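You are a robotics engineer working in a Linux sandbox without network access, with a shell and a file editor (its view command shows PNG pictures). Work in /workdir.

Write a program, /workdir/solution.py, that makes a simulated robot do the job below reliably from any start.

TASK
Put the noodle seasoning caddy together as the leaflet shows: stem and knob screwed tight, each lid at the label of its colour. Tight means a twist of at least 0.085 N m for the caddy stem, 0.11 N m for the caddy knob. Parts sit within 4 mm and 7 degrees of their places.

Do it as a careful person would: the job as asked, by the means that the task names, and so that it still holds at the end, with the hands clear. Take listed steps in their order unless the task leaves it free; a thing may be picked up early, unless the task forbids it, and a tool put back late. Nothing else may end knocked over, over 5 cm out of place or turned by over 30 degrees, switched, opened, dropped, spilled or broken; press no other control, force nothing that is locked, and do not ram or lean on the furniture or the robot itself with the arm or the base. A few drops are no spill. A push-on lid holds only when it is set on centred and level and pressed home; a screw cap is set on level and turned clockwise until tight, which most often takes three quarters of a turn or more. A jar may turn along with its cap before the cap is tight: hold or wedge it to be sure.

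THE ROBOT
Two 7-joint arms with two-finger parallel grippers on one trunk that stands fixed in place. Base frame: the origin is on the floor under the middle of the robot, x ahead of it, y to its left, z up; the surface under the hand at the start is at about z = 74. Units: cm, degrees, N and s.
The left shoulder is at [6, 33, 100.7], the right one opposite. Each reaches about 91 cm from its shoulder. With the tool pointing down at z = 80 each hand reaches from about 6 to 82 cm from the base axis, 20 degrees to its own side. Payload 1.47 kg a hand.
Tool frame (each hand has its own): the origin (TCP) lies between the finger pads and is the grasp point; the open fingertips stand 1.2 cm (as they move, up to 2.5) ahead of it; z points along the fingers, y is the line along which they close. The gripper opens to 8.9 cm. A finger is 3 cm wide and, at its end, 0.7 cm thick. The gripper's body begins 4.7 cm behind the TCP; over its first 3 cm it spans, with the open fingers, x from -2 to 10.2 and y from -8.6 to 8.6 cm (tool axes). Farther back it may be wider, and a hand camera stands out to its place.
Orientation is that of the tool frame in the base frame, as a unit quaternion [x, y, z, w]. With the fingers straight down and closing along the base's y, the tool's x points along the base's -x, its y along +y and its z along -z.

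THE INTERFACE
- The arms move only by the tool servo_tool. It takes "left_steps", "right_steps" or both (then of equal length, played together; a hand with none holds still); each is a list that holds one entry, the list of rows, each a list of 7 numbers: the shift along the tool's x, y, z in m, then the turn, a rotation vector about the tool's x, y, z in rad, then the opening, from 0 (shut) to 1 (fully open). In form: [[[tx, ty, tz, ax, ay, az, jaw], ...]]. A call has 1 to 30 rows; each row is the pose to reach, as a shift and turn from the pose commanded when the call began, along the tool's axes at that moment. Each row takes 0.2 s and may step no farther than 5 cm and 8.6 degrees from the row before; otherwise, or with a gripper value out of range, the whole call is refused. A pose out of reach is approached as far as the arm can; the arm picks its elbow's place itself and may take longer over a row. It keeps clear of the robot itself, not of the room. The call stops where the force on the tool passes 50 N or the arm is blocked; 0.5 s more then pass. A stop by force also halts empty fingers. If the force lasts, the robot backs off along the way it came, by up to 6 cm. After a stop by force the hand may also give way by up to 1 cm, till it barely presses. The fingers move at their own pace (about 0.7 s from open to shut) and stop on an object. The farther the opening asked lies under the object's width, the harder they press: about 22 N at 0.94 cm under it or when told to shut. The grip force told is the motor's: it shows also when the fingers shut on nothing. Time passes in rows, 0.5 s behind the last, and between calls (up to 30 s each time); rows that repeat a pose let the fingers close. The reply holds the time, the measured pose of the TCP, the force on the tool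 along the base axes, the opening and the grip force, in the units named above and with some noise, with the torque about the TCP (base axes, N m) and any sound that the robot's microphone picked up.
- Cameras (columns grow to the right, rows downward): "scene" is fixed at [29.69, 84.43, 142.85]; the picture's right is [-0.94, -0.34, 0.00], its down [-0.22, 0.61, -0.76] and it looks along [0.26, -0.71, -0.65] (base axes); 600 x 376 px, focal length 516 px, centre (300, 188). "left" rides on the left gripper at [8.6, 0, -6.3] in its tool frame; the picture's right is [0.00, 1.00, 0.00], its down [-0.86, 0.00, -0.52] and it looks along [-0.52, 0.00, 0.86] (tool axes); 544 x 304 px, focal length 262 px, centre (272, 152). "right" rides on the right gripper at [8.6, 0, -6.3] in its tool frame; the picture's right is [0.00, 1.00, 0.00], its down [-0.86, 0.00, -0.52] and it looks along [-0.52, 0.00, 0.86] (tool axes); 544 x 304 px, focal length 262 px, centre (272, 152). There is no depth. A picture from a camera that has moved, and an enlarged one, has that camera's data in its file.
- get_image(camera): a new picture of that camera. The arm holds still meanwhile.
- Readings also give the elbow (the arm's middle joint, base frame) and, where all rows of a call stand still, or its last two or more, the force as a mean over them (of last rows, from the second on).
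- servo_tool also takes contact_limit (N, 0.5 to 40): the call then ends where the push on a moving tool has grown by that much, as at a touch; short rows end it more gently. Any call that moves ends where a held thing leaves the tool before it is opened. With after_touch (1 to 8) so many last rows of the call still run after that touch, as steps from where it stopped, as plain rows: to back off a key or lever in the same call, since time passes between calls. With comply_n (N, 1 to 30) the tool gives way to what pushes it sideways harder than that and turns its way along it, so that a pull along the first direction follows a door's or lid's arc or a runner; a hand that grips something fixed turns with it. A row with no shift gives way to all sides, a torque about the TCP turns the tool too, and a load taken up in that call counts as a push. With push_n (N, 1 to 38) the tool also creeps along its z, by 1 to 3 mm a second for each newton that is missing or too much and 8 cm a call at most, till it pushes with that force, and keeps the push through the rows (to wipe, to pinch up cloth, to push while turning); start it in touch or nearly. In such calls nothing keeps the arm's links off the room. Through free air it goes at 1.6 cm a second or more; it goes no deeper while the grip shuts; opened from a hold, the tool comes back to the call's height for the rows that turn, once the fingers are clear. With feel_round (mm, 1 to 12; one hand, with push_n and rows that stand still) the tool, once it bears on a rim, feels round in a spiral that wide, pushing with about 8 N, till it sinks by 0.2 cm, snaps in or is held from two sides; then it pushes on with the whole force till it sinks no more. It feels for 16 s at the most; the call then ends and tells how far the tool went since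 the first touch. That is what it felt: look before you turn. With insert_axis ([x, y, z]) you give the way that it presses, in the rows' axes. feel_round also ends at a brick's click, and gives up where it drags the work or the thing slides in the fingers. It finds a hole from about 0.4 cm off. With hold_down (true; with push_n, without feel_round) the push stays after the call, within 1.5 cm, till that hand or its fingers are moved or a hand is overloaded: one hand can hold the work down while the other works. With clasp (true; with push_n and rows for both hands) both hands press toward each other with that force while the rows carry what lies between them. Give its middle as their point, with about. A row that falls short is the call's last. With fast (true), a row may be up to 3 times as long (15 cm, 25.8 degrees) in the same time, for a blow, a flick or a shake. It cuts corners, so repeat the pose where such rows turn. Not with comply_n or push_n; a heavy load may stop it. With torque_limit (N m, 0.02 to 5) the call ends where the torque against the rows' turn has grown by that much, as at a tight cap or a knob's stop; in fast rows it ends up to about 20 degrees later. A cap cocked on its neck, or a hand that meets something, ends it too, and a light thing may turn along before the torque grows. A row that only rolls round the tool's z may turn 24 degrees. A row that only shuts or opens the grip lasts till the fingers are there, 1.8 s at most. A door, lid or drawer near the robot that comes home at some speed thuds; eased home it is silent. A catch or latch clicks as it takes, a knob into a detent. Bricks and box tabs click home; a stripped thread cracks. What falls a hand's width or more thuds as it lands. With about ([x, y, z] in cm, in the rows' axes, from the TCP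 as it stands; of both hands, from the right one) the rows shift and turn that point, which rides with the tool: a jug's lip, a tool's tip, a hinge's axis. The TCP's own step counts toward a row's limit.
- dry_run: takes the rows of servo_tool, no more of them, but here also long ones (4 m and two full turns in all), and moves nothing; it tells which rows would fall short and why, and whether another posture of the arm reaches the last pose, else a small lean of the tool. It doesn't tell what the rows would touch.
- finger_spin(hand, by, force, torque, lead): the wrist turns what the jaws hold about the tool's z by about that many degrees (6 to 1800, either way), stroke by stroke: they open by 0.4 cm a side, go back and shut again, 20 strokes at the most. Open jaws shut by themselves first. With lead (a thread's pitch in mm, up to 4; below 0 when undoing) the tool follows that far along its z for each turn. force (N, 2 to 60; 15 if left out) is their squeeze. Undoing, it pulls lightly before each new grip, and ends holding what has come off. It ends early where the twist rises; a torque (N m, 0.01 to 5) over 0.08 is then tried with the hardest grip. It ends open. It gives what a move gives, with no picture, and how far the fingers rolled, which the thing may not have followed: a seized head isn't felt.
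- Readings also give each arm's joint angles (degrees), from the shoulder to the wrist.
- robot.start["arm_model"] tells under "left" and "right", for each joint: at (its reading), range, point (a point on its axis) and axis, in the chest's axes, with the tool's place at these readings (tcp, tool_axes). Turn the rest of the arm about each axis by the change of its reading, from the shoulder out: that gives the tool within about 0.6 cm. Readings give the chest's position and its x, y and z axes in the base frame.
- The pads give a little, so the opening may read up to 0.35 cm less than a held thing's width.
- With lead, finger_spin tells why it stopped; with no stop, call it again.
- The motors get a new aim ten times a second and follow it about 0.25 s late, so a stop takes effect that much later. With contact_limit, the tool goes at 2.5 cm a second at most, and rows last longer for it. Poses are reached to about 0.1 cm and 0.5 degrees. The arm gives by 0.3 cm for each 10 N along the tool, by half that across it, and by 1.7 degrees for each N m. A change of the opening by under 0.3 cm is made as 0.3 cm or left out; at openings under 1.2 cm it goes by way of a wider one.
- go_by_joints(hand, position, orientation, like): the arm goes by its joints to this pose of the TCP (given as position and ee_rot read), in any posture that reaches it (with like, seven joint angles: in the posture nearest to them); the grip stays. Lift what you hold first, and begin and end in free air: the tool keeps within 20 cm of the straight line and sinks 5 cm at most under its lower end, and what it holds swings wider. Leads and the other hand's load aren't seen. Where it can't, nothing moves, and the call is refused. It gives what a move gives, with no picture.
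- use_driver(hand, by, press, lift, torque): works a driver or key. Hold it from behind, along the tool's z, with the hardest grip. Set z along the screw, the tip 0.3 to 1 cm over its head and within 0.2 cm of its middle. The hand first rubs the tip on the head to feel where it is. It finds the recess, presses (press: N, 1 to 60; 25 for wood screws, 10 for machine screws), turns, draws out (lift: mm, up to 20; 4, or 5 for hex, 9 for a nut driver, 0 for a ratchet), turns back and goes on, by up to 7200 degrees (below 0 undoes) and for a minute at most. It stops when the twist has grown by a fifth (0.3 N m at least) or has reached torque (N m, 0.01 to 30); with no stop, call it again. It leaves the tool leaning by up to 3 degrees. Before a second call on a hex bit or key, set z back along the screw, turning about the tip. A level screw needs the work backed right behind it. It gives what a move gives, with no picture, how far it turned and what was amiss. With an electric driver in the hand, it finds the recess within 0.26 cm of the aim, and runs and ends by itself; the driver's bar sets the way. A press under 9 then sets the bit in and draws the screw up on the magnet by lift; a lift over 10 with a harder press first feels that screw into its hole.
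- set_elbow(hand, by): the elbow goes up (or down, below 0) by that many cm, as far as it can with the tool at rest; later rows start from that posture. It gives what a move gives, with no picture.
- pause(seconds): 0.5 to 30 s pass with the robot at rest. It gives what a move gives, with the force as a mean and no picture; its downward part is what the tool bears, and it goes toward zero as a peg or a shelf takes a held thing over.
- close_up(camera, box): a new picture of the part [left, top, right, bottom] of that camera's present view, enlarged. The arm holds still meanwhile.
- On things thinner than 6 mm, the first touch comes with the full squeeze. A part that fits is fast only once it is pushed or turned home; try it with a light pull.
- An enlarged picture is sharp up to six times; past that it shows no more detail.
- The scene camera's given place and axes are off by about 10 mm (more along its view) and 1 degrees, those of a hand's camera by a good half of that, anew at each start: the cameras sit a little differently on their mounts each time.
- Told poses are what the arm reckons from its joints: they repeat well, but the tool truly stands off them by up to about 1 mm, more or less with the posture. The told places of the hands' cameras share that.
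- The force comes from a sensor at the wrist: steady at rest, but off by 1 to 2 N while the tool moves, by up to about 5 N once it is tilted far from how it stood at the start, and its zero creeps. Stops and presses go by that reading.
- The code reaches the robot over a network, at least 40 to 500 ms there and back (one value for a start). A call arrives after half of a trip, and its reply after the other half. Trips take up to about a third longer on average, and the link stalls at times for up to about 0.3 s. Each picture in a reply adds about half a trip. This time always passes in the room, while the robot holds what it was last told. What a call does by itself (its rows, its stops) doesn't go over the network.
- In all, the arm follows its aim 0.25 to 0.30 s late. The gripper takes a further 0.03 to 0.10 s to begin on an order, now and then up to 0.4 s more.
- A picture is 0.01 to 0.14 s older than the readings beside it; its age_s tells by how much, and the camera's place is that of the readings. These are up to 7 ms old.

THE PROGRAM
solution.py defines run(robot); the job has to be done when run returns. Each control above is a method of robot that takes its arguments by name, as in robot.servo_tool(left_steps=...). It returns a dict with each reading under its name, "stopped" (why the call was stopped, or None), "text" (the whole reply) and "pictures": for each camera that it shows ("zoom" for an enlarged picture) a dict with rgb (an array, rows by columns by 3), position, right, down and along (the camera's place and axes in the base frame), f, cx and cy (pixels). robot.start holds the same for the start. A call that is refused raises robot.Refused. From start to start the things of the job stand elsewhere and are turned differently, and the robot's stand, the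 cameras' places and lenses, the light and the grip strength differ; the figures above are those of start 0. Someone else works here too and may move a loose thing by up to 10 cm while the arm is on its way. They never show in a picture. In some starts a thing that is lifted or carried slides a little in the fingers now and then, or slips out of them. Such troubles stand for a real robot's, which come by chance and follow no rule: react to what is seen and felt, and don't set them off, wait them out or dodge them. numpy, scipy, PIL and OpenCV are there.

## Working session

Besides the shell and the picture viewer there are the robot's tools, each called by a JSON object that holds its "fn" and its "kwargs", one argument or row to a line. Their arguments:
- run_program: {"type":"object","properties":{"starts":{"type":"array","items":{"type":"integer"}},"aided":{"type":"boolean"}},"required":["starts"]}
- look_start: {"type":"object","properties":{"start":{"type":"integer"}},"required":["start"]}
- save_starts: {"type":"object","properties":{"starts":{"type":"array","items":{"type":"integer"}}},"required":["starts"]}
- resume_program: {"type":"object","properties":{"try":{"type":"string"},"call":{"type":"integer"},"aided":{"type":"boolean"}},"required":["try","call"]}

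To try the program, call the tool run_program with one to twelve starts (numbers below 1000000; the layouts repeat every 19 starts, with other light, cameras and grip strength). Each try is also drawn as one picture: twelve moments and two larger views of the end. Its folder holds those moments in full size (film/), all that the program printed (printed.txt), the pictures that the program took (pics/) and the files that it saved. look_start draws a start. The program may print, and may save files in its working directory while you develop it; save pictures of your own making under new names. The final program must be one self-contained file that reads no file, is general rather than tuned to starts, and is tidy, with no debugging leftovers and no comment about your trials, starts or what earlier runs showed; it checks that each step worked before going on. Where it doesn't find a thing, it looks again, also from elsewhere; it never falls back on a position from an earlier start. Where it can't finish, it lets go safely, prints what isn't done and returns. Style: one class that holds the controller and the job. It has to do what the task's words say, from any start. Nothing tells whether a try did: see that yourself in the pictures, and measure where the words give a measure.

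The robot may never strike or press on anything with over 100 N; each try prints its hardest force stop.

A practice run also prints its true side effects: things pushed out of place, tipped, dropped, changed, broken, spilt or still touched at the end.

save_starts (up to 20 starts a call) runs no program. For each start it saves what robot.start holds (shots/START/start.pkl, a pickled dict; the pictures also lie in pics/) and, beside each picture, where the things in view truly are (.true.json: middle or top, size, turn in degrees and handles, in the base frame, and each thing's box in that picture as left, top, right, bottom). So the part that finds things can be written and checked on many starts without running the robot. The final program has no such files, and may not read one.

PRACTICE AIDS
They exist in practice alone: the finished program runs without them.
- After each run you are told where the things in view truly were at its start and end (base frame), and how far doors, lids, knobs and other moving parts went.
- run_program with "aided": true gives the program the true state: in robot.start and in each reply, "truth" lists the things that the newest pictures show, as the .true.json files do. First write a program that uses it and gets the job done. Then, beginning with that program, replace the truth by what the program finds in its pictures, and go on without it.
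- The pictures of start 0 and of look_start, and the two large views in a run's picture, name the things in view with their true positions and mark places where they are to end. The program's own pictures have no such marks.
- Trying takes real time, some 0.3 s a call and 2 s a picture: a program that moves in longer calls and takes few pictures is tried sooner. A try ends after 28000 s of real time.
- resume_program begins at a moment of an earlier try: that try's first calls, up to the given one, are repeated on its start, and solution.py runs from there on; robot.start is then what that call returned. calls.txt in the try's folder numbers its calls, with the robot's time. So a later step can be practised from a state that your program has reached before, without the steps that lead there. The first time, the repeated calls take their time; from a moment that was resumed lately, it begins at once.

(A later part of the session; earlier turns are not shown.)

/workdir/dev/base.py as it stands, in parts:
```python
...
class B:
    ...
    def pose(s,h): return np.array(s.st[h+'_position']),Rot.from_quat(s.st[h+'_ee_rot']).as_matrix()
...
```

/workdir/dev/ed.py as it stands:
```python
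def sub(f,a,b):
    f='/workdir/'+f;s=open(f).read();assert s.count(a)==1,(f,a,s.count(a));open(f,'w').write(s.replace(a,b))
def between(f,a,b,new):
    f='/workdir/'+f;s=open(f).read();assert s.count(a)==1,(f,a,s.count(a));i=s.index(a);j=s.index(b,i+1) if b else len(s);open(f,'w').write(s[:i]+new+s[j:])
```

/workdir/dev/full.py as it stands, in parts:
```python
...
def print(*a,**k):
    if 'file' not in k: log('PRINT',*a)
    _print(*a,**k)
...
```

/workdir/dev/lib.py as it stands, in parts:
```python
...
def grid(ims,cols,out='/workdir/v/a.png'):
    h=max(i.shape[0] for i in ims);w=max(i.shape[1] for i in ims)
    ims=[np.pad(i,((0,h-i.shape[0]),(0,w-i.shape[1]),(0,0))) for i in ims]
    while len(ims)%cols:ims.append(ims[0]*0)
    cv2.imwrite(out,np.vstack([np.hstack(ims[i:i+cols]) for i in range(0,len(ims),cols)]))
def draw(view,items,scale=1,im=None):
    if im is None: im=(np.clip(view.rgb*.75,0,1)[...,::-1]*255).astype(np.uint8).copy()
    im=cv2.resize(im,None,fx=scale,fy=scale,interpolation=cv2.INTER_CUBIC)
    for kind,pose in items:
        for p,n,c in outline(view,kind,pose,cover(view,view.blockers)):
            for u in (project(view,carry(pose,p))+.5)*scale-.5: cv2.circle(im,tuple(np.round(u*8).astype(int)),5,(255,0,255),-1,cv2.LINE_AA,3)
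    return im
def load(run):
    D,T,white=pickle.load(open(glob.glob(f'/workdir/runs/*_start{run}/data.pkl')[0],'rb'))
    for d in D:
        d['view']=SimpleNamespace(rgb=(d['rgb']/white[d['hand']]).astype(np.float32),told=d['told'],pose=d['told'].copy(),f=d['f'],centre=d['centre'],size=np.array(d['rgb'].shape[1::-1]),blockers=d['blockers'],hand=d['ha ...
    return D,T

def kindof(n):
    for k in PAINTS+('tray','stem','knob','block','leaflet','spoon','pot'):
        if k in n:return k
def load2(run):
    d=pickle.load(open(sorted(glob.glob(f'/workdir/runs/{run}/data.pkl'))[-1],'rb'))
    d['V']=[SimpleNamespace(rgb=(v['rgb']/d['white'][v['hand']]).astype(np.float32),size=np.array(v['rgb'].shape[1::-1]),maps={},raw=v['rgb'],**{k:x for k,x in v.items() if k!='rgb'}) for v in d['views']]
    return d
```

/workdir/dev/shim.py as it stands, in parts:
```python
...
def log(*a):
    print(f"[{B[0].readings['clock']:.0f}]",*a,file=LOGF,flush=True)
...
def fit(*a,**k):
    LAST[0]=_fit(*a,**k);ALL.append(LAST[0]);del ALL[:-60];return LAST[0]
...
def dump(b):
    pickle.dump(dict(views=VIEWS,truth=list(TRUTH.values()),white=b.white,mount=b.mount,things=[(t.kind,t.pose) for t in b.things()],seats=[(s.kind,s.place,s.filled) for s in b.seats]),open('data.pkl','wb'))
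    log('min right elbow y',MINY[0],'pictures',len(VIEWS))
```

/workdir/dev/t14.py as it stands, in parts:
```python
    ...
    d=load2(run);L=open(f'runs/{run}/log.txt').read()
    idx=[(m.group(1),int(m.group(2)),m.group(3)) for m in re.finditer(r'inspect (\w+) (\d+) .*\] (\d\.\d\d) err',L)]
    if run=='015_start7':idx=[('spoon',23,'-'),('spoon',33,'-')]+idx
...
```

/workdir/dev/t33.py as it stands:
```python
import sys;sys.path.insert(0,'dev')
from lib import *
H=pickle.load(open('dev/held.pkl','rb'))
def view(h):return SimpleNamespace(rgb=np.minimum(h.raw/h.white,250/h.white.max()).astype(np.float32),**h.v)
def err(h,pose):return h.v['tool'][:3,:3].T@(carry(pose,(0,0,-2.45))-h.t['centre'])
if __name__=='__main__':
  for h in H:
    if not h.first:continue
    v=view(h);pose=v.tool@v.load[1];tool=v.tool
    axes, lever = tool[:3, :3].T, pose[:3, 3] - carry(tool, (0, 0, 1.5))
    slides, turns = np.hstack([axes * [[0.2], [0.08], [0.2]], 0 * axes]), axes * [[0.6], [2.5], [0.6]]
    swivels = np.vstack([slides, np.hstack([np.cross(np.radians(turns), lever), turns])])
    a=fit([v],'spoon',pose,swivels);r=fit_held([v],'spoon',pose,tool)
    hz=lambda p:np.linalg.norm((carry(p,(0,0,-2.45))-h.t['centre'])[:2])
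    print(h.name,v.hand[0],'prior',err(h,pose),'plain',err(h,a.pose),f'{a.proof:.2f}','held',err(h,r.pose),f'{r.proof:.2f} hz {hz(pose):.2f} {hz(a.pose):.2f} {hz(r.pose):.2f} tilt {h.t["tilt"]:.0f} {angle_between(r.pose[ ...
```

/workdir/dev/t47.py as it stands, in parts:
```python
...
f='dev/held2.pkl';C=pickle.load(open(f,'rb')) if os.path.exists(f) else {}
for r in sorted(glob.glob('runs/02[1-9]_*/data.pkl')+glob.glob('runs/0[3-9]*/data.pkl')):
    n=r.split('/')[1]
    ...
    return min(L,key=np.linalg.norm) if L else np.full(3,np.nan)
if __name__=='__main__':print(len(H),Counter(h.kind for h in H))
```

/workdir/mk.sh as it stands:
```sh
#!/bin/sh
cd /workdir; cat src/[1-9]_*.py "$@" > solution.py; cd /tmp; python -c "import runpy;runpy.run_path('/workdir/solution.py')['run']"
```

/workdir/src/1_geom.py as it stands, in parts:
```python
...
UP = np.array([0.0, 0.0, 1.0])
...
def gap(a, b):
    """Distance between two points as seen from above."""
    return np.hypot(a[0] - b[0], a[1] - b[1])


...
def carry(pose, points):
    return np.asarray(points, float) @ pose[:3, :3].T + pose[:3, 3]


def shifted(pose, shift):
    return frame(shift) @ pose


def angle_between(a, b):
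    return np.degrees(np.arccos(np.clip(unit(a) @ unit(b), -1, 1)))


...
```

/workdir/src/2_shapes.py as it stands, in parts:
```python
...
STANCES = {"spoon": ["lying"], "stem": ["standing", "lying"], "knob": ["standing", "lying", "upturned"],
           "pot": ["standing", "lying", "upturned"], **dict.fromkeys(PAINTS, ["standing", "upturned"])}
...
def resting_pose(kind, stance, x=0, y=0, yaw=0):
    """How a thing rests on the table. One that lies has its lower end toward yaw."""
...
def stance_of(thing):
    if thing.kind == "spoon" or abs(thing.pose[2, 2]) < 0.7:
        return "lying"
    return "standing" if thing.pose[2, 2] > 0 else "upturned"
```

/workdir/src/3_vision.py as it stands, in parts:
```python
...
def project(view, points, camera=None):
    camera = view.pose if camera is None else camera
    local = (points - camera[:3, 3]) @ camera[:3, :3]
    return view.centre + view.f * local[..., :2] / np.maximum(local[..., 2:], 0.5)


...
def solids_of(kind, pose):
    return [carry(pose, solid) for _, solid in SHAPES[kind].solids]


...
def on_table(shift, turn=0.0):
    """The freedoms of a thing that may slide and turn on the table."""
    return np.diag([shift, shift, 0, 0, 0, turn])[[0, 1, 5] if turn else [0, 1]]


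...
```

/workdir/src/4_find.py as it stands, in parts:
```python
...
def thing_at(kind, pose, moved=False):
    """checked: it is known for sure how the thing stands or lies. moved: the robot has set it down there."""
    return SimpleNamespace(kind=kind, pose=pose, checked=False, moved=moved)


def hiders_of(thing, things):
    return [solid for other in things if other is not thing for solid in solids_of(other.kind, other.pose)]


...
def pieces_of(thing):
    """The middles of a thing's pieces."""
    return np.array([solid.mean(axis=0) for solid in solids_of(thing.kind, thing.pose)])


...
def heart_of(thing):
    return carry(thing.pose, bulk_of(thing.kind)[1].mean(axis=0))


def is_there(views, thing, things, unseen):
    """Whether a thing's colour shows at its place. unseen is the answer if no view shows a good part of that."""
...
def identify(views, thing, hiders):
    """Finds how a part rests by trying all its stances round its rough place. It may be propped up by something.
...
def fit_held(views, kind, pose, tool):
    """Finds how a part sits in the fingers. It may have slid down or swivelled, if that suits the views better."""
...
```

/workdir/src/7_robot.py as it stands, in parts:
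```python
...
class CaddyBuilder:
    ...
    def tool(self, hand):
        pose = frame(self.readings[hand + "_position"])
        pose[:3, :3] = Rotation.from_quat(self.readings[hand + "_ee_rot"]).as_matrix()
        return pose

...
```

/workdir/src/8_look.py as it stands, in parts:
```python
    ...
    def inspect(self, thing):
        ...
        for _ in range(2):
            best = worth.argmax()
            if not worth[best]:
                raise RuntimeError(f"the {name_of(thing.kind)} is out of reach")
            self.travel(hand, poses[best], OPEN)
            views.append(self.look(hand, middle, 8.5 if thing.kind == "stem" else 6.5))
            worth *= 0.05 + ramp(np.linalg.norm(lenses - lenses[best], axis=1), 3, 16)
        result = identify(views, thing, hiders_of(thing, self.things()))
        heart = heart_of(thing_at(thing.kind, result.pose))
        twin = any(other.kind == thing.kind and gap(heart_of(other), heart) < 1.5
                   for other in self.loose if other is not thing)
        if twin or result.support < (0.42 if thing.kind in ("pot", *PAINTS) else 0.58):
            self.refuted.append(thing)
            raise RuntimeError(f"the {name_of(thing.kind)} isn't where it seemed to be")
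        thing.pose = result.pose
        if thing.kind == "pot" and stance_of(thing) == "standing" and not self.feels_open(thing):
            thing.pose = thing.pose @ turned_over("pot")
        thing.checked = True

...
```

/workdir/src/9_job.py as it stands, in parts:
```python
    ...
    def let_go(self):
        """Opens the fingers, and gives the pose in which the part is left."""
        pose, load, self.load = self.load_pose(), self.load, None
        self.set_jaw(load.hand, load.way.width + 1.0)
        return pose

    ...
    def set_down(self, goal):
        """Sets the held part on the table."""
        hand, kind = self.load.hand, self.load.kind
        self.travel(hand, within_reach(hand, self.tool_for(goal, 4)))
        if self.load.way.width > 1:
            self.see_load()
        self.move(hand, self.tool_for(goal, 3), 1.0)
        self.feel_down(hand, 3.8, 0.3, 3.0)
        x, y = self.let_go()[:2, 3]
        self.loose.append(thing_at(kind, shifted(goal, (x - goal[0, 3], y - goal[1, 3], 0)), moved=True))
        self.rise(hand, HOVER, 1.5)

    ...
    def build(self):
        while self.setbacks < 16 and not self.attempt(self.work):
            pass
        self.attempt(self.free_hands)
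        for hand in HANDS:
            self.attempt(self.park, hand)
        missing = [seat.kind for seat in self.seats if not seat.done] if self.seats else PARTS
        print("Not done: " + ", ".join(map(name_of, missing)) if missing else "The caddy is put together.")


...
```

View /workdir/v/a.png

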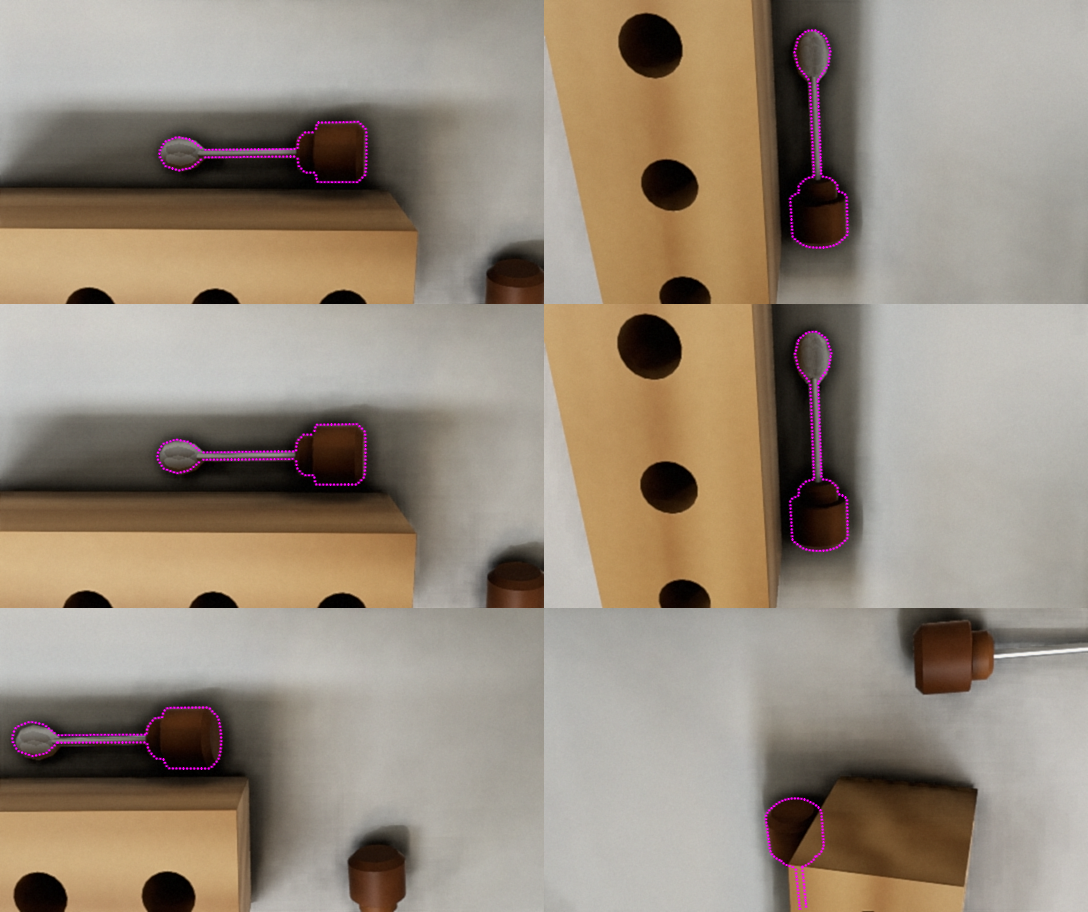

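```bash
cd /workdir && cat > dev/t49.py <<'EOF'
import sys,re,os;sys.path.insert(0,'dev')
from lib import *
f='dev/insp2.pkl';C=pickle.load(open(f,'rb')) if os.path.exists(f) else {}
for r in sorted(glob.glob('runs/016_start1[07]/data.pkl')+glob.glob('runs/02[1-9]_*/data.pkl')+glob.glob('runs/0[3-9]*/data.pkl')):
    n=r.split('/')[1]
    if n in C:continue
    d=load2(n);C[n]=[];V=d['V'];T=np.array([v.clock for v in V])
    for l in open(r.replace('data.pkl','log.txt')):
        m=re.search(r'inspect (\w+) (\d+) ',l);k=re.search(r"^\[(\d+)\] PRINT Setback: the (\w+).* isn't where it seemed",l)
        if m:kind,i,ok=m.group(1),int(m.group(2)),True
        elif k:kind,ok=k.group(2),False;i=int(np.flatnonzero(T<int(k.group(1))+.6)[-1])
        else:continue
        if not V[0].truth:continue
        W=V[i-1:i+1]
        for v in W:v.rgb=None
        C[n].append(SimpleNamespace(name=f'{n}:{i}',kind=kind,ok=ok,V=W,white=d['white'][W[0].hand]))
    pickle.dump(C,open(f,'wb'))
H=[h for n in C for h in C[n]]
def prep(h):
    for v in h.V:v.rgb=(v.raw/h.white).astype(np.float32)
    v=h.V[0];things=[thing_at(*t) for t in v.things]
    th=min((t for t in things if t.kind==h.kind),key=lambda t:np.linalg.norm(project(v,pieces_of(t).mean(0))-v.size/2))
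    return th,things
def terr(h,pose):
    c=carry(pose,{'spoon':(0,0,-2.45),'stem':(0,0,6.25),'knob':(0,0,1.7),'pot':(0,0,3.4)}.get(h.kind,(0,0,.8)))
    L=[np.linalg.norm(c-t['centre']) for v in h.V for t in v.truth if kindof(t['name'])==h.kind]
    return min(L+[99])
if __name__=='__main__':
    print(len(H),Counter((h.kind,h.ok) for h in H))
    for h in H:
        if h.ok and h.kind=='spoon':continue
        th,things=prep(h);r=identify(h.V,th,hiders_of(th,things));t=thing_at(h.kind,r.pose)
        print(h.name,h.kind,h.ok,r.pose[:3,3],f'az {r.pose[2,2]:.2f} support {r.support:.2f} proof {r.proof:.2f} err {terr(h,r.pose):.2f}',is_there(h.V,t,things[:0],None))
EOF
python dev/t49.py
```

```text
372 Counter({('spoon', True): 305, ('spoon', False): 23, ('pot', True): 16, ('red', True): 8, ('stem', True): 6, ('pot', False): 3, ('yellow', True): 3, ('red', False): 3, ('knob', True): 2, ('green', True): 1, ('blue', True): 1, ('yellow', False): 1})
016_start10:51 pot True [61.25 48.07 74.  ] az 1.00 support 0.75 proof 0.55 err 0.14 True
016_start10:107 spoon False [48.24  3.24 75.34] az -0.05 support 0.00 proof 0.00 err 16.92 False
016_start10:121 spoon False [48.2   3.43 75.79] az -0.34 support 0.00 proof 0.00 err 17.26 False
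016_start10:135 spoon False [37.33 -9.89 75.91] az -0.48 support 0.02 proof 0.01 err 9.10 False
016_start10:149 spoon False [ 37.06 -10.22  75.47] az -0.14 support 0.00 proof 0.00 err 8.85 False
016_start10:163 spoon False [36.2  -9.64 75.71] az -0.30 support 0.01 proof 0.01 err 9.88 False
016_start10:177 spoon False [36.51 -9.71 75.69] az -0.29 support 0.01 proof 0.01 err 9.61 False
016_start10:191 spoon False [36.31 -9.98 75.66] az -0.27 support 0.01 proof 0.00 err 9.63 False
016_start10:205 spoon False [47.73  3.36 75.24] az 0.14 support 0.01 proof 0.00 err 17.06 False
016_start10:219 spoon False [36.39 -9.85 75.67] az -0.28 support 0.01 proof 0.00 err 9.78 False
016_start10:233 spoon False [37.28 -8.94 75.53] az -0.18 support 0.01 proof 0.01 err 9.55 False
016_start10:247 spoon False [36.84 -9.85 75.24] az 0.14 support 0.00 proof 0.00 err 9.28 False
016_start10:261 spoon False [36.34 -9.15 75.82] az -0.40 support 0.01 proof 0.00 err 10.34 False
016_start10:275 spoon False [36.65 -9.32 75.84] az -0.41 support 0.00 proof 0.00 err 10.05 False
016_start10:289 spoon False [36.98 -9.32 75.76] az -0.32 support 0.00 proof 0.00 err 9.71 False
016_start10:303 spoon False [36.12 -9.85 75.76] az -0.31 support 0.00 proof 0.00 err 10.04 False
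016_start17:73 pot False [17.31 79.08 76.7 ] az 0.00 support 0.21 proof 0.12 err 63.03 False
016_start17:83 pot True [74.25 44.   74.  ] az 1.00 support 0.67 proof 0.49 err 0.05 True
016_start17:85 pot False [18.71 77.   76.7 ] az 0.00 support 0.21 proof 0.12 err 60.58 False
016_start17:95 pot False [37.83 62.79 76.7 ] az 0.00 support 0.11 proof 0.05 err 42.44 False
016_start17:121 pot True [76.68 34.   74.  ] az 1.00 support 0.64 proof 0.45 err 0.02 True
016_start17:163 spoon False [56.06  4.05 75.24] az 0.14 support 0.00 proof 0.00 err 22.61 False
021_start27:76 green True [46.6  -0.34 73.82] az 1.00 support 0.92 proof 0.65 err 0.19 True
021_start28:41 stem True [57.81 -3.97 74.  ] az 1.00 support 0.81 proof 0.59 err 0.06 None
021_start28:83 yellow True [39.66 -0.36 74.  ] az 1.00 support 0.97 proof 0.76 err 0.08 True
021_start33:67 red True [ 45.18 -20.75  73.81] az 1.00 support 0.96 proof 0.72 err 0.20 True
023_start29:41 stem True [56.29  8.8  74.  ] az 1.00 support 1.00 proof 0.76 err 0.12 None
024_start44:83 blue True [ 46.67 -24.15  73.8 ] az 1.00 support 0.93 proof 0.73 err 0.21 True
024_start50:35 stem True [71.93 17.92 74.  ] az 1.00 support 0.98 proof 0.76 err 0.06 None
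025_start38:51 pot True [67.64 42.1  76.7 ] az 0.01 support 0.72 proof 0.47 err 0.30 True
025_start38:67 pot True [60.49 41.96 76.7 ] az 0.00 support 0.57 proof 0.41 err 0.17 True
025_start38:69 pot True [67.67 42.1  76.7 ] az 0.01 support 0.73 proof 0.49 err 0.29 True
025_start38:78 pot True [72.26 32.83 76.7 ] az 0.00 support 0.64 proof 0.47 err 0.38 True
025_start38:83 pot True [72.09 47.77 74.  ] az 1.00 support 0.65 proof 0.49 err 0.25 True
025_start38:92 pot True [72.13 47.56 74.  ] az 1.00 support 0.67 proof 0.50 err 0.25 True
025_start58:63 pot True [82.14 65.09 74.  ] az 1.00 support 0.72 proof 0.55 err 0.06 True
025_start62:59 pot True [57.98 23.04 74.  ] az 1.00 support 0.79 proof 0.59 err 0.04 True
025_start63:79 red True [ 62.79 -23.51  75.6 ] az -1.00 support 0.78 proof 0.59 err 0.14 True
025_start63:93 red False [ 63.46 -18.48  76.75] az -0.00 support 0.53 proof 0.41 err 0.15 True
025_start63:111 red False [ 63.45 -18.56  76.75] az 0.00 support 0.80 proof 0.66 err 0.09 True
025_start64:56 pot True [40.78 39.71 74.  ] az 1.00 support 0.76 proof 0.63 err 0.02 True
025_start65:64 pot True [39.72 67.24 74.  ] az 1.00 support 0.85 proof 0.68 err 0.05 True
025_start66:52 stem True [57.95 -4.58 74.  ] az 1.00 support 0.87 proof 0.57 err 0.08 None
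026_start63:9 red True [ 63.46 -18.53  76.74] az 0.01 support 0.76 proof 0.56 err 0.10 True
026_start63:31 red True [ 59.65 -18.93  76.75] az 0.00 support 0.82 proof 0.63 err 0.11 True
026_start63:45 red True [ 61.25 -18.87  76.79] az 0.01 support 0.80 proof 0.63 err 0.06 True
026_start63:59 red True [ 63.61 -18.91  76.75] az 0.00 support 0.79 proof 0.59 err 0.12 True
026_start63:64 red False [ 57.94 -16.37  74.54] az 0.99 support 0.40 proof 0.32 err 99.00 True
027_start63:9 red True [ 63.43 -18.52  76.74] az 0.01 support 0.87 proof 0.62 err 0.12 True
027_start63:22 red True [ 58.01 -14.67  74.  ] az 1.00 support 0.95 proof 0.79 err 0.09 True
028_start58:46 knob True [76.04 31.54 74.  ] az 1.00 support 1.00 proof 0.84 err 0.09 True
028_start67:75 yellow True [34.97  9.31 75.63] az -1.00 support 0.86 proof 0.59 err 0.04 True
028_start67:84 yellow False [38.55  2.79 74.  ] az 1.00 support 0.12 proof 0.08 err 3.72 True
028_start67:102 yellow True [36.49  5.89 73.82] az 1.00 support 1.00 proof 0.77 err 0.18 True
028_start69:35 stem True [72.01 17.86 74.  ] az 1.00 support 0.92 proof 0.68 err 0.06 None
028_start70:51 pot True [49.17 47.52 74.  ] az 1.00 support 0.74 proof 0.52 err 0.22 True
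028_start72:45 stem True [45.05 24.07 74.  ] az 1.00 support 0.97 proof 0.78 err 0.16 None
028_start73:74 pot True [59.59 63.41 76.7 ] az 0.01 support 0.74 proof 0.52 err 0.06 True
028_start73:79 pot True [57.03 35.94 74.  ] az 1.00 support 0.73 proof 0.53 err 0.05 True
028_start74:46 knob True [70.22 50.85 74.  ] az 1.00 support 0.82 proof 0.62 err 0.16 True
028_start75:29 spoon False [ 69.28 -26.29  75.24] az 0.14 support 0.57 proof 0.40 err 0.07 True
028_start75:47 spoon False [ 69.27 -26.28  75.24] az 0.14 support 0.56 proof 0.38 err 0.05 True
028_start75:73 spoon False [82.03 -6.98 75.24] az 0.14 support 0.12 proof 0.05 err 16.90 False
028_start75:99 spoon False [ 97.61 -18.82  77.59] az 0.24 support 0.20 proof 0.17 err 29.45 False
028_start75:125 spoon False [80.49  3.49 75.33] az 0.10 support 0.54 proof 0.21 err 12.25 False
028_start75:151 spoon False [ 83.73 -16.13  74.7 ] az 0.83 support 0.18 proof 0.12 err 17.91 False
028_start75:177 spoon False [ 81.79 -18.17  75.28] az -0.02 support 0.32 proof 0.15 err 16.16 False
```

```bash
cd /workdir && cat > /tmp/p.py <<'EOF'
import sys;sys.path.insert(0,'/workdir/dev')
from ed import *
between('src/8_look.py','        heart = heart_of(thing_at(thing.kind, result.pose))','            self.refuted.append','''        found, others = thing_at(thing.kind, result.pose), [other for other in self.things() if other is not thing]
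        twin = any(other.kind == thing.kind and gap(heart_of(other), heart_of(found)) < 1.5 for other in others)
        if twin or result.support < (0.42 if is_there(views, found, others, False) else 0.58):
''')
sub('src/9_job.py','''        x, y = self.let_go()[:2, 3]
        self.loose.append(thing_at(kind, shifted(goal, (x - goal[0, 3], y - goal[1, 3], 0)), moved=True))
''','''        thing = thing_at(kind, shifted(goal, (self.let_go() - goal)[:3, 3] * (1, 1, 0)), moved=True)
        if stance_of(thing) not in STANCES[kind]:  # it tips over
            thing.pose = resting_pose(kind, "standing", *carry(thing.pose, -2.3 * UP)[:2])
        self.loose.append(thing)
''')
EOF
python /tmp/p.py; grep -n "twin" -B4 -A8 src/8_look.py; grep -v 'ELBOW\|  tray\|seats' runs/028_start73/log.txt | sed -n '1,6p' | cut -c1-250; grep -v '  tray\|seats' runs/028_start73/log.txt | awk -F'[][]' '$2>1195 && $2<1460' | cut -c1-220; cat dev/t44.py
```

```text
158-            views.append(self.look(hand, middle, 8.5 if thing.kind == "stem" else 6.5))
159-            worth *= 0.05 + ramp(np.linalg.norm(lenses - lenses[best], axis=1), 3, 16)
160-        result = identify(views, thing, hiders_of(thing, self.things()))
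161-        found, others = thing_at(thing.kind, result.pose), [other for other in self.things() if other is not thing]
162:        twin = any(other.kind == thing.kind and gap(heart_of(other), heart_of(found)) < 1.5 for other in others)
163:        if twin or result.support < (0.42 if is_there(views, found, others, False) else 0.58):
164-            self.refuted.append(thing)
165-            raise RuntimeError(f"the {name_of(thing.kind)} isn't where it seemed to be")
166-        thing.pose = result.pose
167-        if thing.kind == "pot" and stance_of(thing) == "standing" and not self.feels_open(thing):
168-            thing.pose = thing.pose @ turned_over("pot")
169-        thing.checked = True
170-
171-    def feels_open(self, pot):
[41] recognise [0, 7] missing [] tray(43,20) leaflet(69,21) block(52,-16) red(44,-5) yellow(38,4) green(47,5) blue(44,-17) pot(52,42) pot(29,49) pot(57,23) pot(35,39) knob(57,31) spoon(28,2) spoon(60,-17) spoon(52,-5) spoon(60,7) stem(55,3)
[80] PRINT Setback: the left camera's views don't agree
[121] recognise [15, 22] missing [] tray(40,22) leaflet(69,21) block(52,-16) red(44,-5) yellow(38,4) green(47,5) blue(44,-17) pot(52,42) pot(29,49) pot(57,23) pot(35,39) knob(57,31) spoon(28,2) spoon(60,-17) spoon(52,-5) spoon(60,7) stem(55,3)
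[160] mount left [-0.34 -0.25 -0.61] [ 0.55 -0.2   0.04]
[222] mount right [-0.42  0.09 -1.67] [ 0.13 -0.87 -0.29]
[222] recognise [15, 22] missing [] tray(41,22) leaflet(68,22) block(53,-16) red(43,-4) yellow(38,5) green(48,5) blue(43,-16) pot(53,42) pot(57,24) pot(35,40) pot(30,49) knob(58,31) spoon(61,8) spoon(60,-14) spoon(51,-5) spoon(27,3) stem(55,4)
[1197] PLAN yellow stan [38.21  4.72] left SEAT [37.44 26.95] worth 0.79 w 5.5 open 7.7 z 77.0 yaw -40 lean [-6.  5.] call 440
[1213]   refit yellow [101] True 1.00 [38.22  4.68 74.  ] err [ 0.12 -0.02  0.  ]
[1224]   shut 5.5 [38.2   4.73 76.96] [0.1, 0.6, 0.5]
[1243]   load 102 0.75 d [ 0.08 -0.03 -0.1 ] tilt 0.0 w 5.5 err [-0.08  0.16  0.09]
[1249]   down True [37.22 26.83 81.77] [0.0, 0.5, 0.8]
[1251]   press (9,) {} [37.31 26.83 81.76] [-3.9, 1.5, 9.5]
[1256] PLAN spoon lyin [27.25  2.96] right SEAT [44.68 17.18] worth 0.65 w 2.5 open 4.3 z 77.5 yaw -83 lean [ -4. -33.] call 465
[1263] PRINT Setback: the right hand has no free way
[1295] recognise [104, 111] missing [] tray(41,22) leaflet(68,22) block(53,-16) spoon(61,8) spoon(60,-15) spoon(51,-5) spoon(27,3)
[1295] PLAN spoon lyin [27.25  2.96] left SEAT [44.78 17.2 ] worth 0.61 w 2.5 open 4.3 z 77.5 yaw -83 lean [ -4. -33.] call 488
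[1307]   refit spoon [113] True 0.84 [27.14  3.01 75.24] err [ 0.14 -0.01 -0.  ]
[1318]   shut 2.5 [27.4   4.89 77.49] [-0.2, 0.5, 0.3]
[1320] DROP spoon after 2.7s from [27.14  3.01 75.24] at [27.15  3.01 81.47] open 0.0 stopped in row 9 (left hand): the held thing left the tool; the commanded pose is now the measured one []
[1320] PRINT Setback: the spoon has left the fingers
[1361] recognise [114, 121] missing [] tray(41,22) leaflet(68,22) block(53,-16) spoon(61,8) spoon(60,-15) spoon(51,-5) spoon(26,1)
[1378]   inspect spoon 123 lying [25.91  0.77 75.35] axis [-0.12  0.99 -0.06] 0.82 err [0.   0.04 0.29]
[1378] PLAN spoon lyin [25.91  0.77] left SHIFT [36. -6.] worth 0.69 w 2.5 open 4.3 z 77.1 yaw -82 lean [-3. 15.] call 528
[1390]   refit spoon [125] True 0.87 [26.    0.52 75.35] err [ 0.11 -0.2   0.29]
[1401]   shut 2.46 [25.88  2.14 77.07] [-0.3, 1.0, 0.2]
[1406] DROP spoon after 5.4s from [26.    0.52 75.35] at [33.49 -4.1  78.77] open 0.0 stopped in row 16 (left hand): the held thing left the tool; the commanded pose is now the measured one []
[1406] PRINT Setback: the spoon has left the fingers
[1448] recognise [126, 133] missing [] tray(41,22) leaflet(68,22) block(53,-16) spoon(61,8) spoon(34,-5) spoon(60,-15) spoon(51,-5)
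import sys,os,time;sys.path.insert(0,'dev')
from t43 import *
import lib,copy
_ls=least_squares;X=[0]
def ls(f,x,**k):
    r=_ls(f,x,**k)
    if len(x)>=10:X[0]=r
    return r
lib.least_squares=ls
LL={h:[] for h in HANDS};HH={h:[] for h in HANDS}
for run in list(R)[int(sys.argv[1])::2]:
    d=load2(run)
    for hand in R[run]:
        V=[v for v in d['V'][:30] if v.zoom and v.hand==hand and np.allclose(v.pose,v.told)][:7]
        things=[thing_at(*t) for t in V[0].things]
        marks=[t for t in things if t.kind in (PAINTS if hand=='right' else ['tray'])]
        target=min(marks,key=lambda t:gap(t.pose[:,3],(46,-5)));marks=[t for t in marks if gap(t.pose[:,3],target.pose[:,3])<14]
        t0=time.time();m=camera_mount(V,marks,things);t1=time.time()-t0;e=abs(X[0].x[-6*len(V):]).max();nf=X[0].nfev
        if m is None:print(run,hand,'NONE');continue
        L,H=score(R[run][hand],m);LL[hand]+=list(np.linalg.norm(L,axis=1));HH[hand]+=list(H)
        extra=''
        if run[:3]=='024':
            V[1].told=shifted(V[1].told,(.7,.5,0));m2=camera_mount(V,marks,things);extra=('corrupt',m2 is not None and rv(m2)-rv(m))
        print(run,hand,rv(m),round(e,1),nf,round(t1,1),*extra,flush=True)
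rms=lambda a:round(float(np.sqrt(np.mean(np.square(a)))),3) if len(a) else None
print({h:(len(LL[h]),rms(LL[h]),rms(HH[h])) for h in HANDS})
```

```bash
cd /workdir && python - <<'EOF'
import glob,re
import numpy as np
n=0;seen=set()
for f in sorted(glob.glob('runs/0*/log.txt')):
    tray=None;plan=''
    L=open(f).read().split('\n')
    if any('PLAN' in l for l in L):n+=1
    for l in L:
        m=re.search(r'tray\((\d+),(-?\d+)\)',l)
        if m:tray=np.array(m.groups(),float)
        if 'PLAN' in l:plan=l
        m=re.search(r'DROP (\w+) after (\S+)s from \[([^\]]*)\] at \[([^\]]*)\]',l)
        if m:
            a,b=(np.array(m.group(k).split(),float) for k in (3,4))
            g=np.array(re.search(r'(?:SEAT|SHIFT) \[([^\]]*)\]',plan).group(1).split(),float)
            print(f.split('/')[1],m.group(1),m.group(2),'SEAT' if 'SEAT' in plan else 'SHIFT',re.search(r' w (\S+)',plan).group(1),f'z {b[2]:.0f} from origin {np.hypot(*(a-b)[:2]):.0f} 3d {np.linalg.norm(a-b):.0f} to goal {np.hypot(*(g-b[:2])):.0f} to tray {np.hypot(*(tray-b[:2])):.0f}','ok' if any('put together' in x for x in L) else 'FAIL')
print(n)
EOF
```

```text
016_start1 spoon 2.3 SHIFT 2.8 z 80 from origin 0 3d 5 to goal 12 to tray 24 ok
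016_start15 spoon 2.5 SEAT 2.5 z 81 from origin 0 3d 6 to goal 25 to tray 29 ok
016_start5 pot 3.1 SEAT 5.4 z 83 from origin 0 3d 9 to goal 23 to tray 21 FAIL
016_start6 pot 4.2 SEAT 5.4 z 88 from origin 0 3d 14 to goal 36 to tray 41 ok
016_start6 pot 3.3 SEAT 5.4 z 84 from origin 0 3d 10 to goal 29 to tray 23 ok
016_start6 pot 9.5 SHIFT 5.4 z 79 from origin 14 3d 14 to goal 5 to tray 32 ok
017_start17 pot 6.0 SEAT 5.4 z 93 from origin 1 3d 19 to goal 22 to tray 22 FAIL
017_start17 yellow 2.6 SEAT 5.5 z 80 from origin 0 3d 6 to goal 16 to tray 21 FAIL
017_start17 yellow 116.7 SEAT 5.5 z 79 from origin 0 3d 5 to goal 16 to tray 21 FAIL
017_start17 yellow 7.3 SEAT 5.5 z 93 from origin 7 3d 21 to goal 12 to tray 17 FAIL
017_start5 spoon 2.1 SHIFT 2.5 z 80 from origin 0 3d 5 to goal 16 to tray 49 ok
017_start5 spoon 2.8 SHIFT 2.5 z 83 from origin 0 3d 8 to goal 25 to tray 53 ok
019_start17 pot 5.9 SEAT 5.4 z 93 from origin 0 3d 19 to goal 42 to tray 36 ok
019_start17 pot 4.1 SHIFT 5.4 z 84 from origin 2 3d 4 to goal 9 to tray 26 ok
019_start17 red 4.5 SEAT 5.5 z 87 from origin 0 3d 13 to goal 35 to tray 29 ok
021_start21 spoon 2.9 SEAT 2.5 z 84 from origin 0 3d 8 to goal 25 to tray 28 ok
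021_start25 spoon 2.4 SEAT 2.5 z 82 from origin 0 3d 6 to goal 12 to tray 15 ok
021_start28 stem 2.0 SEAT 1.6 z 79 from origin 0 3d 5 to goal 22 to tray 22 ok
021_start28 spoon 2.8 SEAT 2.5 z 84 from origin 0 3d 8 to goal 25 to tray 30 ok
021_start29 spoon 8.5 SEAT 2.5 z 101 from origin 0 3d 26 to goal 28 to tray 21 ok
021_start30 spoon 4.8 SEAT 2.5 z 90 from origin 0 3d 15 to goal 23 to tray 29 ok
023_start28 spoon 4.1 SEAT 2.5 z 89 from origin 0 3d 13 to goal 43 to tray 40 ok
023_start29 stem 2.2 SEAT 1.6 z 79 from origin 0 3d 5 to goal 20 to tray 20 ok
024_start38 spoon 4.3 SEAT 2.5 z 89 from origin 0 3d 14 to goal 28 to tray 30 FAIL
024_start38 spoon 48.9 SEAT 2.5 z 89 from origin 19 3d 24 to goal 0 to tray 6 FAIL
025_start38 pot 7.3 SEAT 5.4 z 93 from origin 8 3d 21 to goal 15 to tray 12 ok
025_start38 spoon 9.9 SHIFT 2.8 z 83 from origin 19 3d 21 to goal 0 to tray 23 ok
025_start58 pot 9.5 SEAT 5.4 z 94 from origin 11 3d 23 to goal 18 to tray 21 FAIL
025_start63 red 7.9 SEAT 5.5 z 94 from origin 12 3d 23 to goal 24 to tray 18 FAIL
025_start63 red 10.0 SHIFT 5.5 z 87 from origin 7 3d 13 to goal 5 to tray 28 FAIL
027_start63 spoon 3.5 SEAT 2.5 z 86 from origin 0 3d 11 to goal 32 to tray 27 ok
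028_start58 spoon 18.5 SHIFT 2.8 z 76 from origin 15 3d 15 to goal 0 to tray 20 ok
028_start67 yellow 8.6 SEAT 5.5 z 93 from origin 11 3d 22 to goal 12 to tray 18 ok
028_start73 pot 9.2 SEAT 5.4 z 94 from origin 11 3d 22 to goal 21 to tray 19 ok
028_start73 spoon 2.7 SEAT 2.5 z 81 from origin 0 3d 6 to goal 23 to tray 24 ok
028_start73 spoon 5.4 SHIFT 2.5 z 79 from origin 9 3d 9 to goal 3 to tray 27 ok
028_start74 spoon 13.6 SHIFT 2.5 z 86 from origin 22 3d 24 to goal 5 to tray 29 ok
71
```

```bash
cd /workdir && awk -F'[][]' '$2>735 && $2<800' runs/028_start66/log.txt | cut -c1-160; cat > dev/t50.py <<'EOF'
import sys;sys.path.insert(0,'dev')
from lib import *
ims=[]
for a in sys.argv[1:]:
    r,i=a.split(':');d=load2(r);v=d['V'][int(i)];kind=v.load[0];pose=v.tool@v.load[1];res=fit_held([v],kind,pose,v.tool)
    print(a,res.support,res.proof,pose[:3,3],res.pose[:3,3],angle_between(res.pose[:3,2],UP),[(t['centre'],t['tilt']) for t in v.truth if kindof(t['name'])==kind and gap(t['centre'],pose[:,3])<3])
    for p in (pose,res.pose):ims.append(draw(v,[(kind,p)],im=v.raw[...,::-1].copy()))
grid(ims,2)
EOF
python dev/t50.py 028_start66:54 024_start38:58 028_start76:54
```

```text
[741]   shut 5.33 [38.45 54.68 79.82] [0.1, 0.2, -0.6]
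[758]   load 54 0.69 d [-0.82  0.1   0.47] tilt 0.0 w 5.33 err [ 0.32  0.67 -0.37]
[758]   tray [55] True 0.77 (array([53.1 , 17.16]), np.float64(56.6), array([-0.  , -0.04,  0.  ]))
[764]   down True [47.15 15.9  76.6 ] [-0.4, 0.2, 0.1]
[775]   wiggle stopped in row 5 (left hand): it sank and bears again, or is held from two sides; the commanded pose is now the measured one [47.18 16.42 75.28] 
[777]   press (9,) {} [47.22 16.42 75.26] [-3.7, -0.2, 7.6]
[781] PLAN green stan [49.67 -1.59] left SEAT [51.86 23.15] worth 0.99 w 5.5 open 7.7 z 76.8 yaw -30 lean [0. 0.] call 271
[792]   refit green [57] True 0.87 [49.6  -1.65 74.  ] err [-0.   -0.05  0.  ]
028_start66:54 0.6942148760330579 0.42546562745551264 [47.11 15.99 80.18] [47.5  16.78 79.83] 0.2543628151649839 [([47.2, 16.1, 83.6], 0)]
024_start38:58 0.7114427860696517 0.48238712123875743 [58.11 20.83 80.21] [57.3  21.01 79.98] 1.9682015455970816 [([58.1, 21.0, 83.6], 1)]
028_start76:54 0.5266272189349113 0.23788228943062087 [47.59 27.45 80.18] [47.48 27.09 79.88] 0.4854080152176442 [([47.6, 27.3, 83.6], 0)]
```

View /workdir/v/a.png

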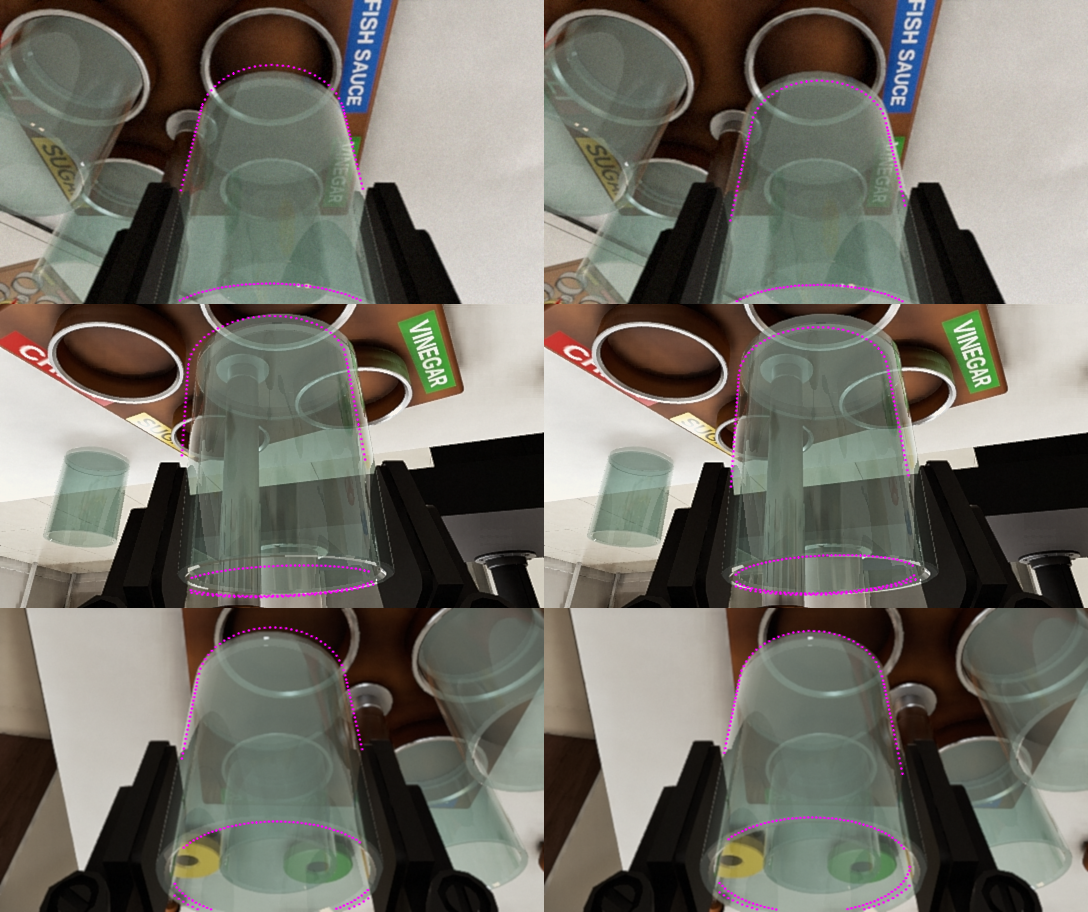

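```bash
cd /workdir && cat > dev/t51.py <<'EOF'
import sys;sys.path.insert(0,'dev')
from t47 import *
import lib
out=[]
for h in H[int(sys.argv[1])::2]:
    prep(h);v=h.V[-1];tool=v.tool;pose=tool@v.load[1];kind=h.kind;views=h.V
    w=h.wide;w.blockers=list(w.blockers)+solids_of(kind,tool@w.load[1])
    tr=[p for k,p in w.things if k=='tray'][0]
    hid=[s for k,p in w.things if k not in('tray','leaflet','block') and p[2,3]>75.5 for s in solids_of(k,p)]
    t=fit([w],'tray',tr,on_table(.4,2),hid);te=terr(h,'tray',t.pose)*(1,1,0)
    axes, lever = tool[:3, :3].T, pose[:3, 3] - carry(tool, (0, 0, 1.5))
    slides, turns = np.hstack([axes * [[0.2], [0.08], [0.2]], 0 * axes]), axes * [[0.6], [2.5], [0.6]]
    swivels = np.hstack([np.cross(np.radians(turns), lever), turns]);usual=slides
    F=[fit(views, kind, pose, usual)]
    for rough in (usual,3 * np.array([slides[0], slides[2], swivels[1]])):
        F+=[fit(views,kind,fit(views, kind, shifted(pose, -depth * UP), rough).pose,usual) for depth in (0, 0.5, 1.0, 1.5, 2.0)]
    g=carry(tool,(0,0,1.5));gl=carry(np.linalg.inv(pose),g)
    out.append((h.name,kind,terr(h,kind,pose)-te,[(f.proof,f.support,terr(h,kind,f.pose)-te,carry(f.pose,gl)-g,angle_between(f.pose[:3,2],pose[:3,2])) for f in F]))
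    for v in h.V+[h.wide]:v.rgb=None;v.maps={}
pickle.dump(out,open(f'/tmp/h{sys.argv[1]}.pkl','wb'))
EOF
python dev/t47.py; (python dev/t51.py 0 & python dev/t51.py 1; wait); cat > dev/t52.py <<'EOF'
import pickle,numpy as np
np.set_printoptions(precision=2,suppress=True,linewidth=150)
O=pickle.load(open('/tmp/h0.pkl','rb'))+pickle.load(open('/tmp/h1.pkl','rb'))
def pick(F,k,free,kup=0):
    sc=lambda f:f[0]-k*max(np.hypot(*f[3][:2])-free,0)
    r=F[0]
    for G,lead in((F[1:6],.02),(F[6:],.15)):
        o=max(G,key=sc)
        if sc(o)>sc(r)+lead:r=o
    return r
for k,free in((0,0),(.3,.3),(.5,.3),(.5,.4),(1,.4),(.3,0),(1,.3)):
    s=''
    for kinds in(['pot'],['red','green','blue','yellow'],['stem','knob']):
        E=np.array([pick(F,k,free)[2] for n,kind,e,F in O if kind in kinds]);h=np.hypot(*E[:,:2].T)
        s+=f' | {np.nanmean(h):.3f} max {np.nanmax(h):.2f} >.3: {(h>.3).sum()} z {np.nanmax(abs(E[:,2])):.2f}'
    print(k,free,s)
for n,kind,e,F in O:
    r=pick(F,.5,.3)
    if np.hypot(*r[2][:2])>.3:print(n,kind,e,r[2],r[3],[i for i,f in enumerate(F) if f is r],f'{r[0]:.2f} {F[0][0]:.2f}',F[0][2])
EOF
python dev/t52.py
```

```text
376 Counter({'pot': 151, 'stem': 39, 'knob': 38, 'green': 37, 'blue': 37, 'red': 37, 'yellow': 37})Traceback (most recent call last):
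  File "/workdir/dev/t51.py", line 2, in <module>
    from t47 import *
  File "/workdir/dev/t47.py", line 3, in <module>
    f='dev/held2.pkl';C=pickle.load(open(f,'rb')) if os.path.exists(f) else {}
                        ~~~~~~~~~~~^^^^^^^^^^^^^^
EOFError: Ran out of input
Traceback (most recent call last):
  File "/workdir/dev/t52.py", line 3, in <module>
    O=pickle.load(open('/tmp/h0.pkl','rb'))+pickle.load(open('/tmp/h1.pkl','rb'))
                  ~~~~^^^^^^^^^^^^^^^^^^^^
FileNotFoundError: [Errno 2] No such file or directory: '/tmp/h0.pkl'
```

```bash
cd /workdir && sed -i "s/^pickle.dump(C,open(f,'wb'))/if __name__=='__main__':pickle.dump(C,open(f,'wb'))/" dev/t47.py && python dev/t51.py 0; ls /tmp/h?.pkl; python dev/t52.py
```

```text
/tmp/h0.pkl
/tmp/h1.pkl
0 0  | 0.112 max 0.78 >.3: 9 z 0.37 | 0.104 max 0.29 >.3: 0 z 0.28 | 0.100 max 0.21 >.3: 0 z 0.70
0.3 0.3  | 0.106 max 0.37 >.3: 8 z 0.34 | 0.104 max 0.29 >.3: 0 z 0.28 | 0.100 max 0.21 >.3: 0 z 0.70
0.5 0.3  | 0.105 max 0.37 >.3: 7 z 0.34 | 0.104 max 0.29 >.3: 0 z 0.28 | 0.100 max 0.21 >.3: 0 z 0.70
0.5 0.4  | 0.107 max 0.47 >.3: 8 z 0.34 | 0.104 max 0.29 >.3: 0 z 0.28 | 0.100 max 0.21 >.3: 0 z 0.70
1 0.4  | 0.107 max 0.47 >.3: 8 z 0.34 | 0.104 max 0.29 >.3: 0 z 0.28 | 0.100 max 0.21 >.3: 0 z 0.70
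0.3 0  | 0.103 max 0.37 >.3: 6 z 0.34 | 0.103 max 0.29 >.3: 0 z 0.28 | 0.099 max 0.21 >.3: 0 z 0.70
1 0.3  | 0.102 max 0.37 >.3: 6 z 0.34 | 0.106 max 0.52 >.3: 1 z 0.30 | 0.100 max 0.21 >.3: 0 z 0.70
024_start38:58 pot [0.06 0.18 0.01] [ 0.19  0.29 -0.15] [ 0.12  0.11 -0.16] [0] 0.28 0.28 [ 0.19  0.29 -0.15]
025_start63:54 pot [-0.01  0.05  0.45] [-0.13 -0.28 -0.2 ] [-0.11 -0.33 -0.75] [2] 0.38 0.33 [-0.04 -0.03  0.07]
021_start25:54 pot [-0.02 -0.12  0.01] [-0.01 -0.36 -0.26] [ 0.01 -0.24 -0.27] [0] 0.33 0.33 [-0.01 -0.36 -0.26]
021_start28:66 pot [-0.    0.03 -0.  ] [-0.04  0.35 -0.31] [-0.04  0.33 -0.31] [0] 0.48 0.48 [-0.04  0.35 -0.31]
023_start28:54 pot [0.02 0.   0.03] [ 0.03  0.3  -0.34] [ 0.01  0.3  -0.37] [0] 0.41 0.41 [ 0.03  0.3  -0.34]
024_start44:70 pot [-0.01  0.07  0.01] [-0.17 -0.25 -0.34] [-0.16 -0.32 -0.35] [0] 0.30 0.30 [-0.17 -0.25 -0.34]
028_start76:54 pot [-0.07  0.02 -0.02] [-0.17 -0.33 -0.32] [-0.11 -0.35 -0.3 ] [0] 0.24 0.24 [-0.17 -0.33 -0.32]
```

```bash
cd /workdir && cat > /tmp/p.py <<'EOF'
import sys;sys.path.insert(0,'/workdir/dev')
from ed import *
between('src/4_find.py','def fit_held(','def label_colours','''def fit_held(views, kind, pose, tool):
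    """Finds how a part sits in the fingers. It may have slid down or swivelled, if that suits the views better."""
    axes, pinched = tool[:3, :3].T, carry(tool, (0, 0, 1.5))
    slides, turns = np.hstack([axes * [[0.2], [0.08], [0.2]], 0 * axes]), axes * [[0.6], [2.5], [0.6]]
    swivels = np.hstack([np.cross(np.radians(turns), pose[:3, 3] - pinched), turns])
    usual = np.vstack([np.r_[0.2 * pose[:3, 2], 0, 0, 0], slides[1], swivels]) if kind == "spoon" else slides

    def credit(match):
        sideways = gap(carry(match.pose @ np.linalg.inv(pose), pinched), pinched)
        return match.proof - 0.5 * max(sideways - 0.3, 0)

    result = fit(views, kind, pose, usual)
    for rough, lead in ((usual, 0.02), (3 * np.array([slides[0], slides[2], swivels[1]]), 0.15)):
        starts = [fit(views, kind, shifted(pose, -depth * UP), rough).pose for depth in (0, 0.5, 1.0, 1.5, 2.0)]
        other = max((fit(views, kind, start, usual) for start in starts), key=credit)
        if credit(other) > credit(result) + lead:
            result = other
    if kind == "stem" and result.pose[2, 3] > pose[2, 3]:  # its height shows badly, and it can't have slid up
        result = fit(views, kind, pose, slides[:2])
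    return result


''')
EOF
python /tmp/p.py; python dev/t34.py | tail -12
```

```text
017_start11:95 right [ 0.2   0.05 -0.32] [0.1  0.37 0.37 0.82 3.49 3.49 0.69 0.69]
021_start32:80 right [-0.08  0.26 -0.07] [0.11 0.26 0.26 0.77 0.9  0.9  0.91 0.91]
[0.09 0.09 0.09 1.08 0.6  0.6  0.88 0.88]
[0.54 0.37 0.37 9.66 3.49 3.49 0.98 0.98]
[0.01 0.01 0.01 0.03 0.03 0.03 0.66 0.66]
```

```bash
cd /workdir && sed -i 's/while self.setbacks < 16 and/while self.setbacks < 20 and/' src/9_job.py && awk 'length>120' src/*.py; ./mk.sh dev/shim.py dev/full.py
```

```text
(no output)
```

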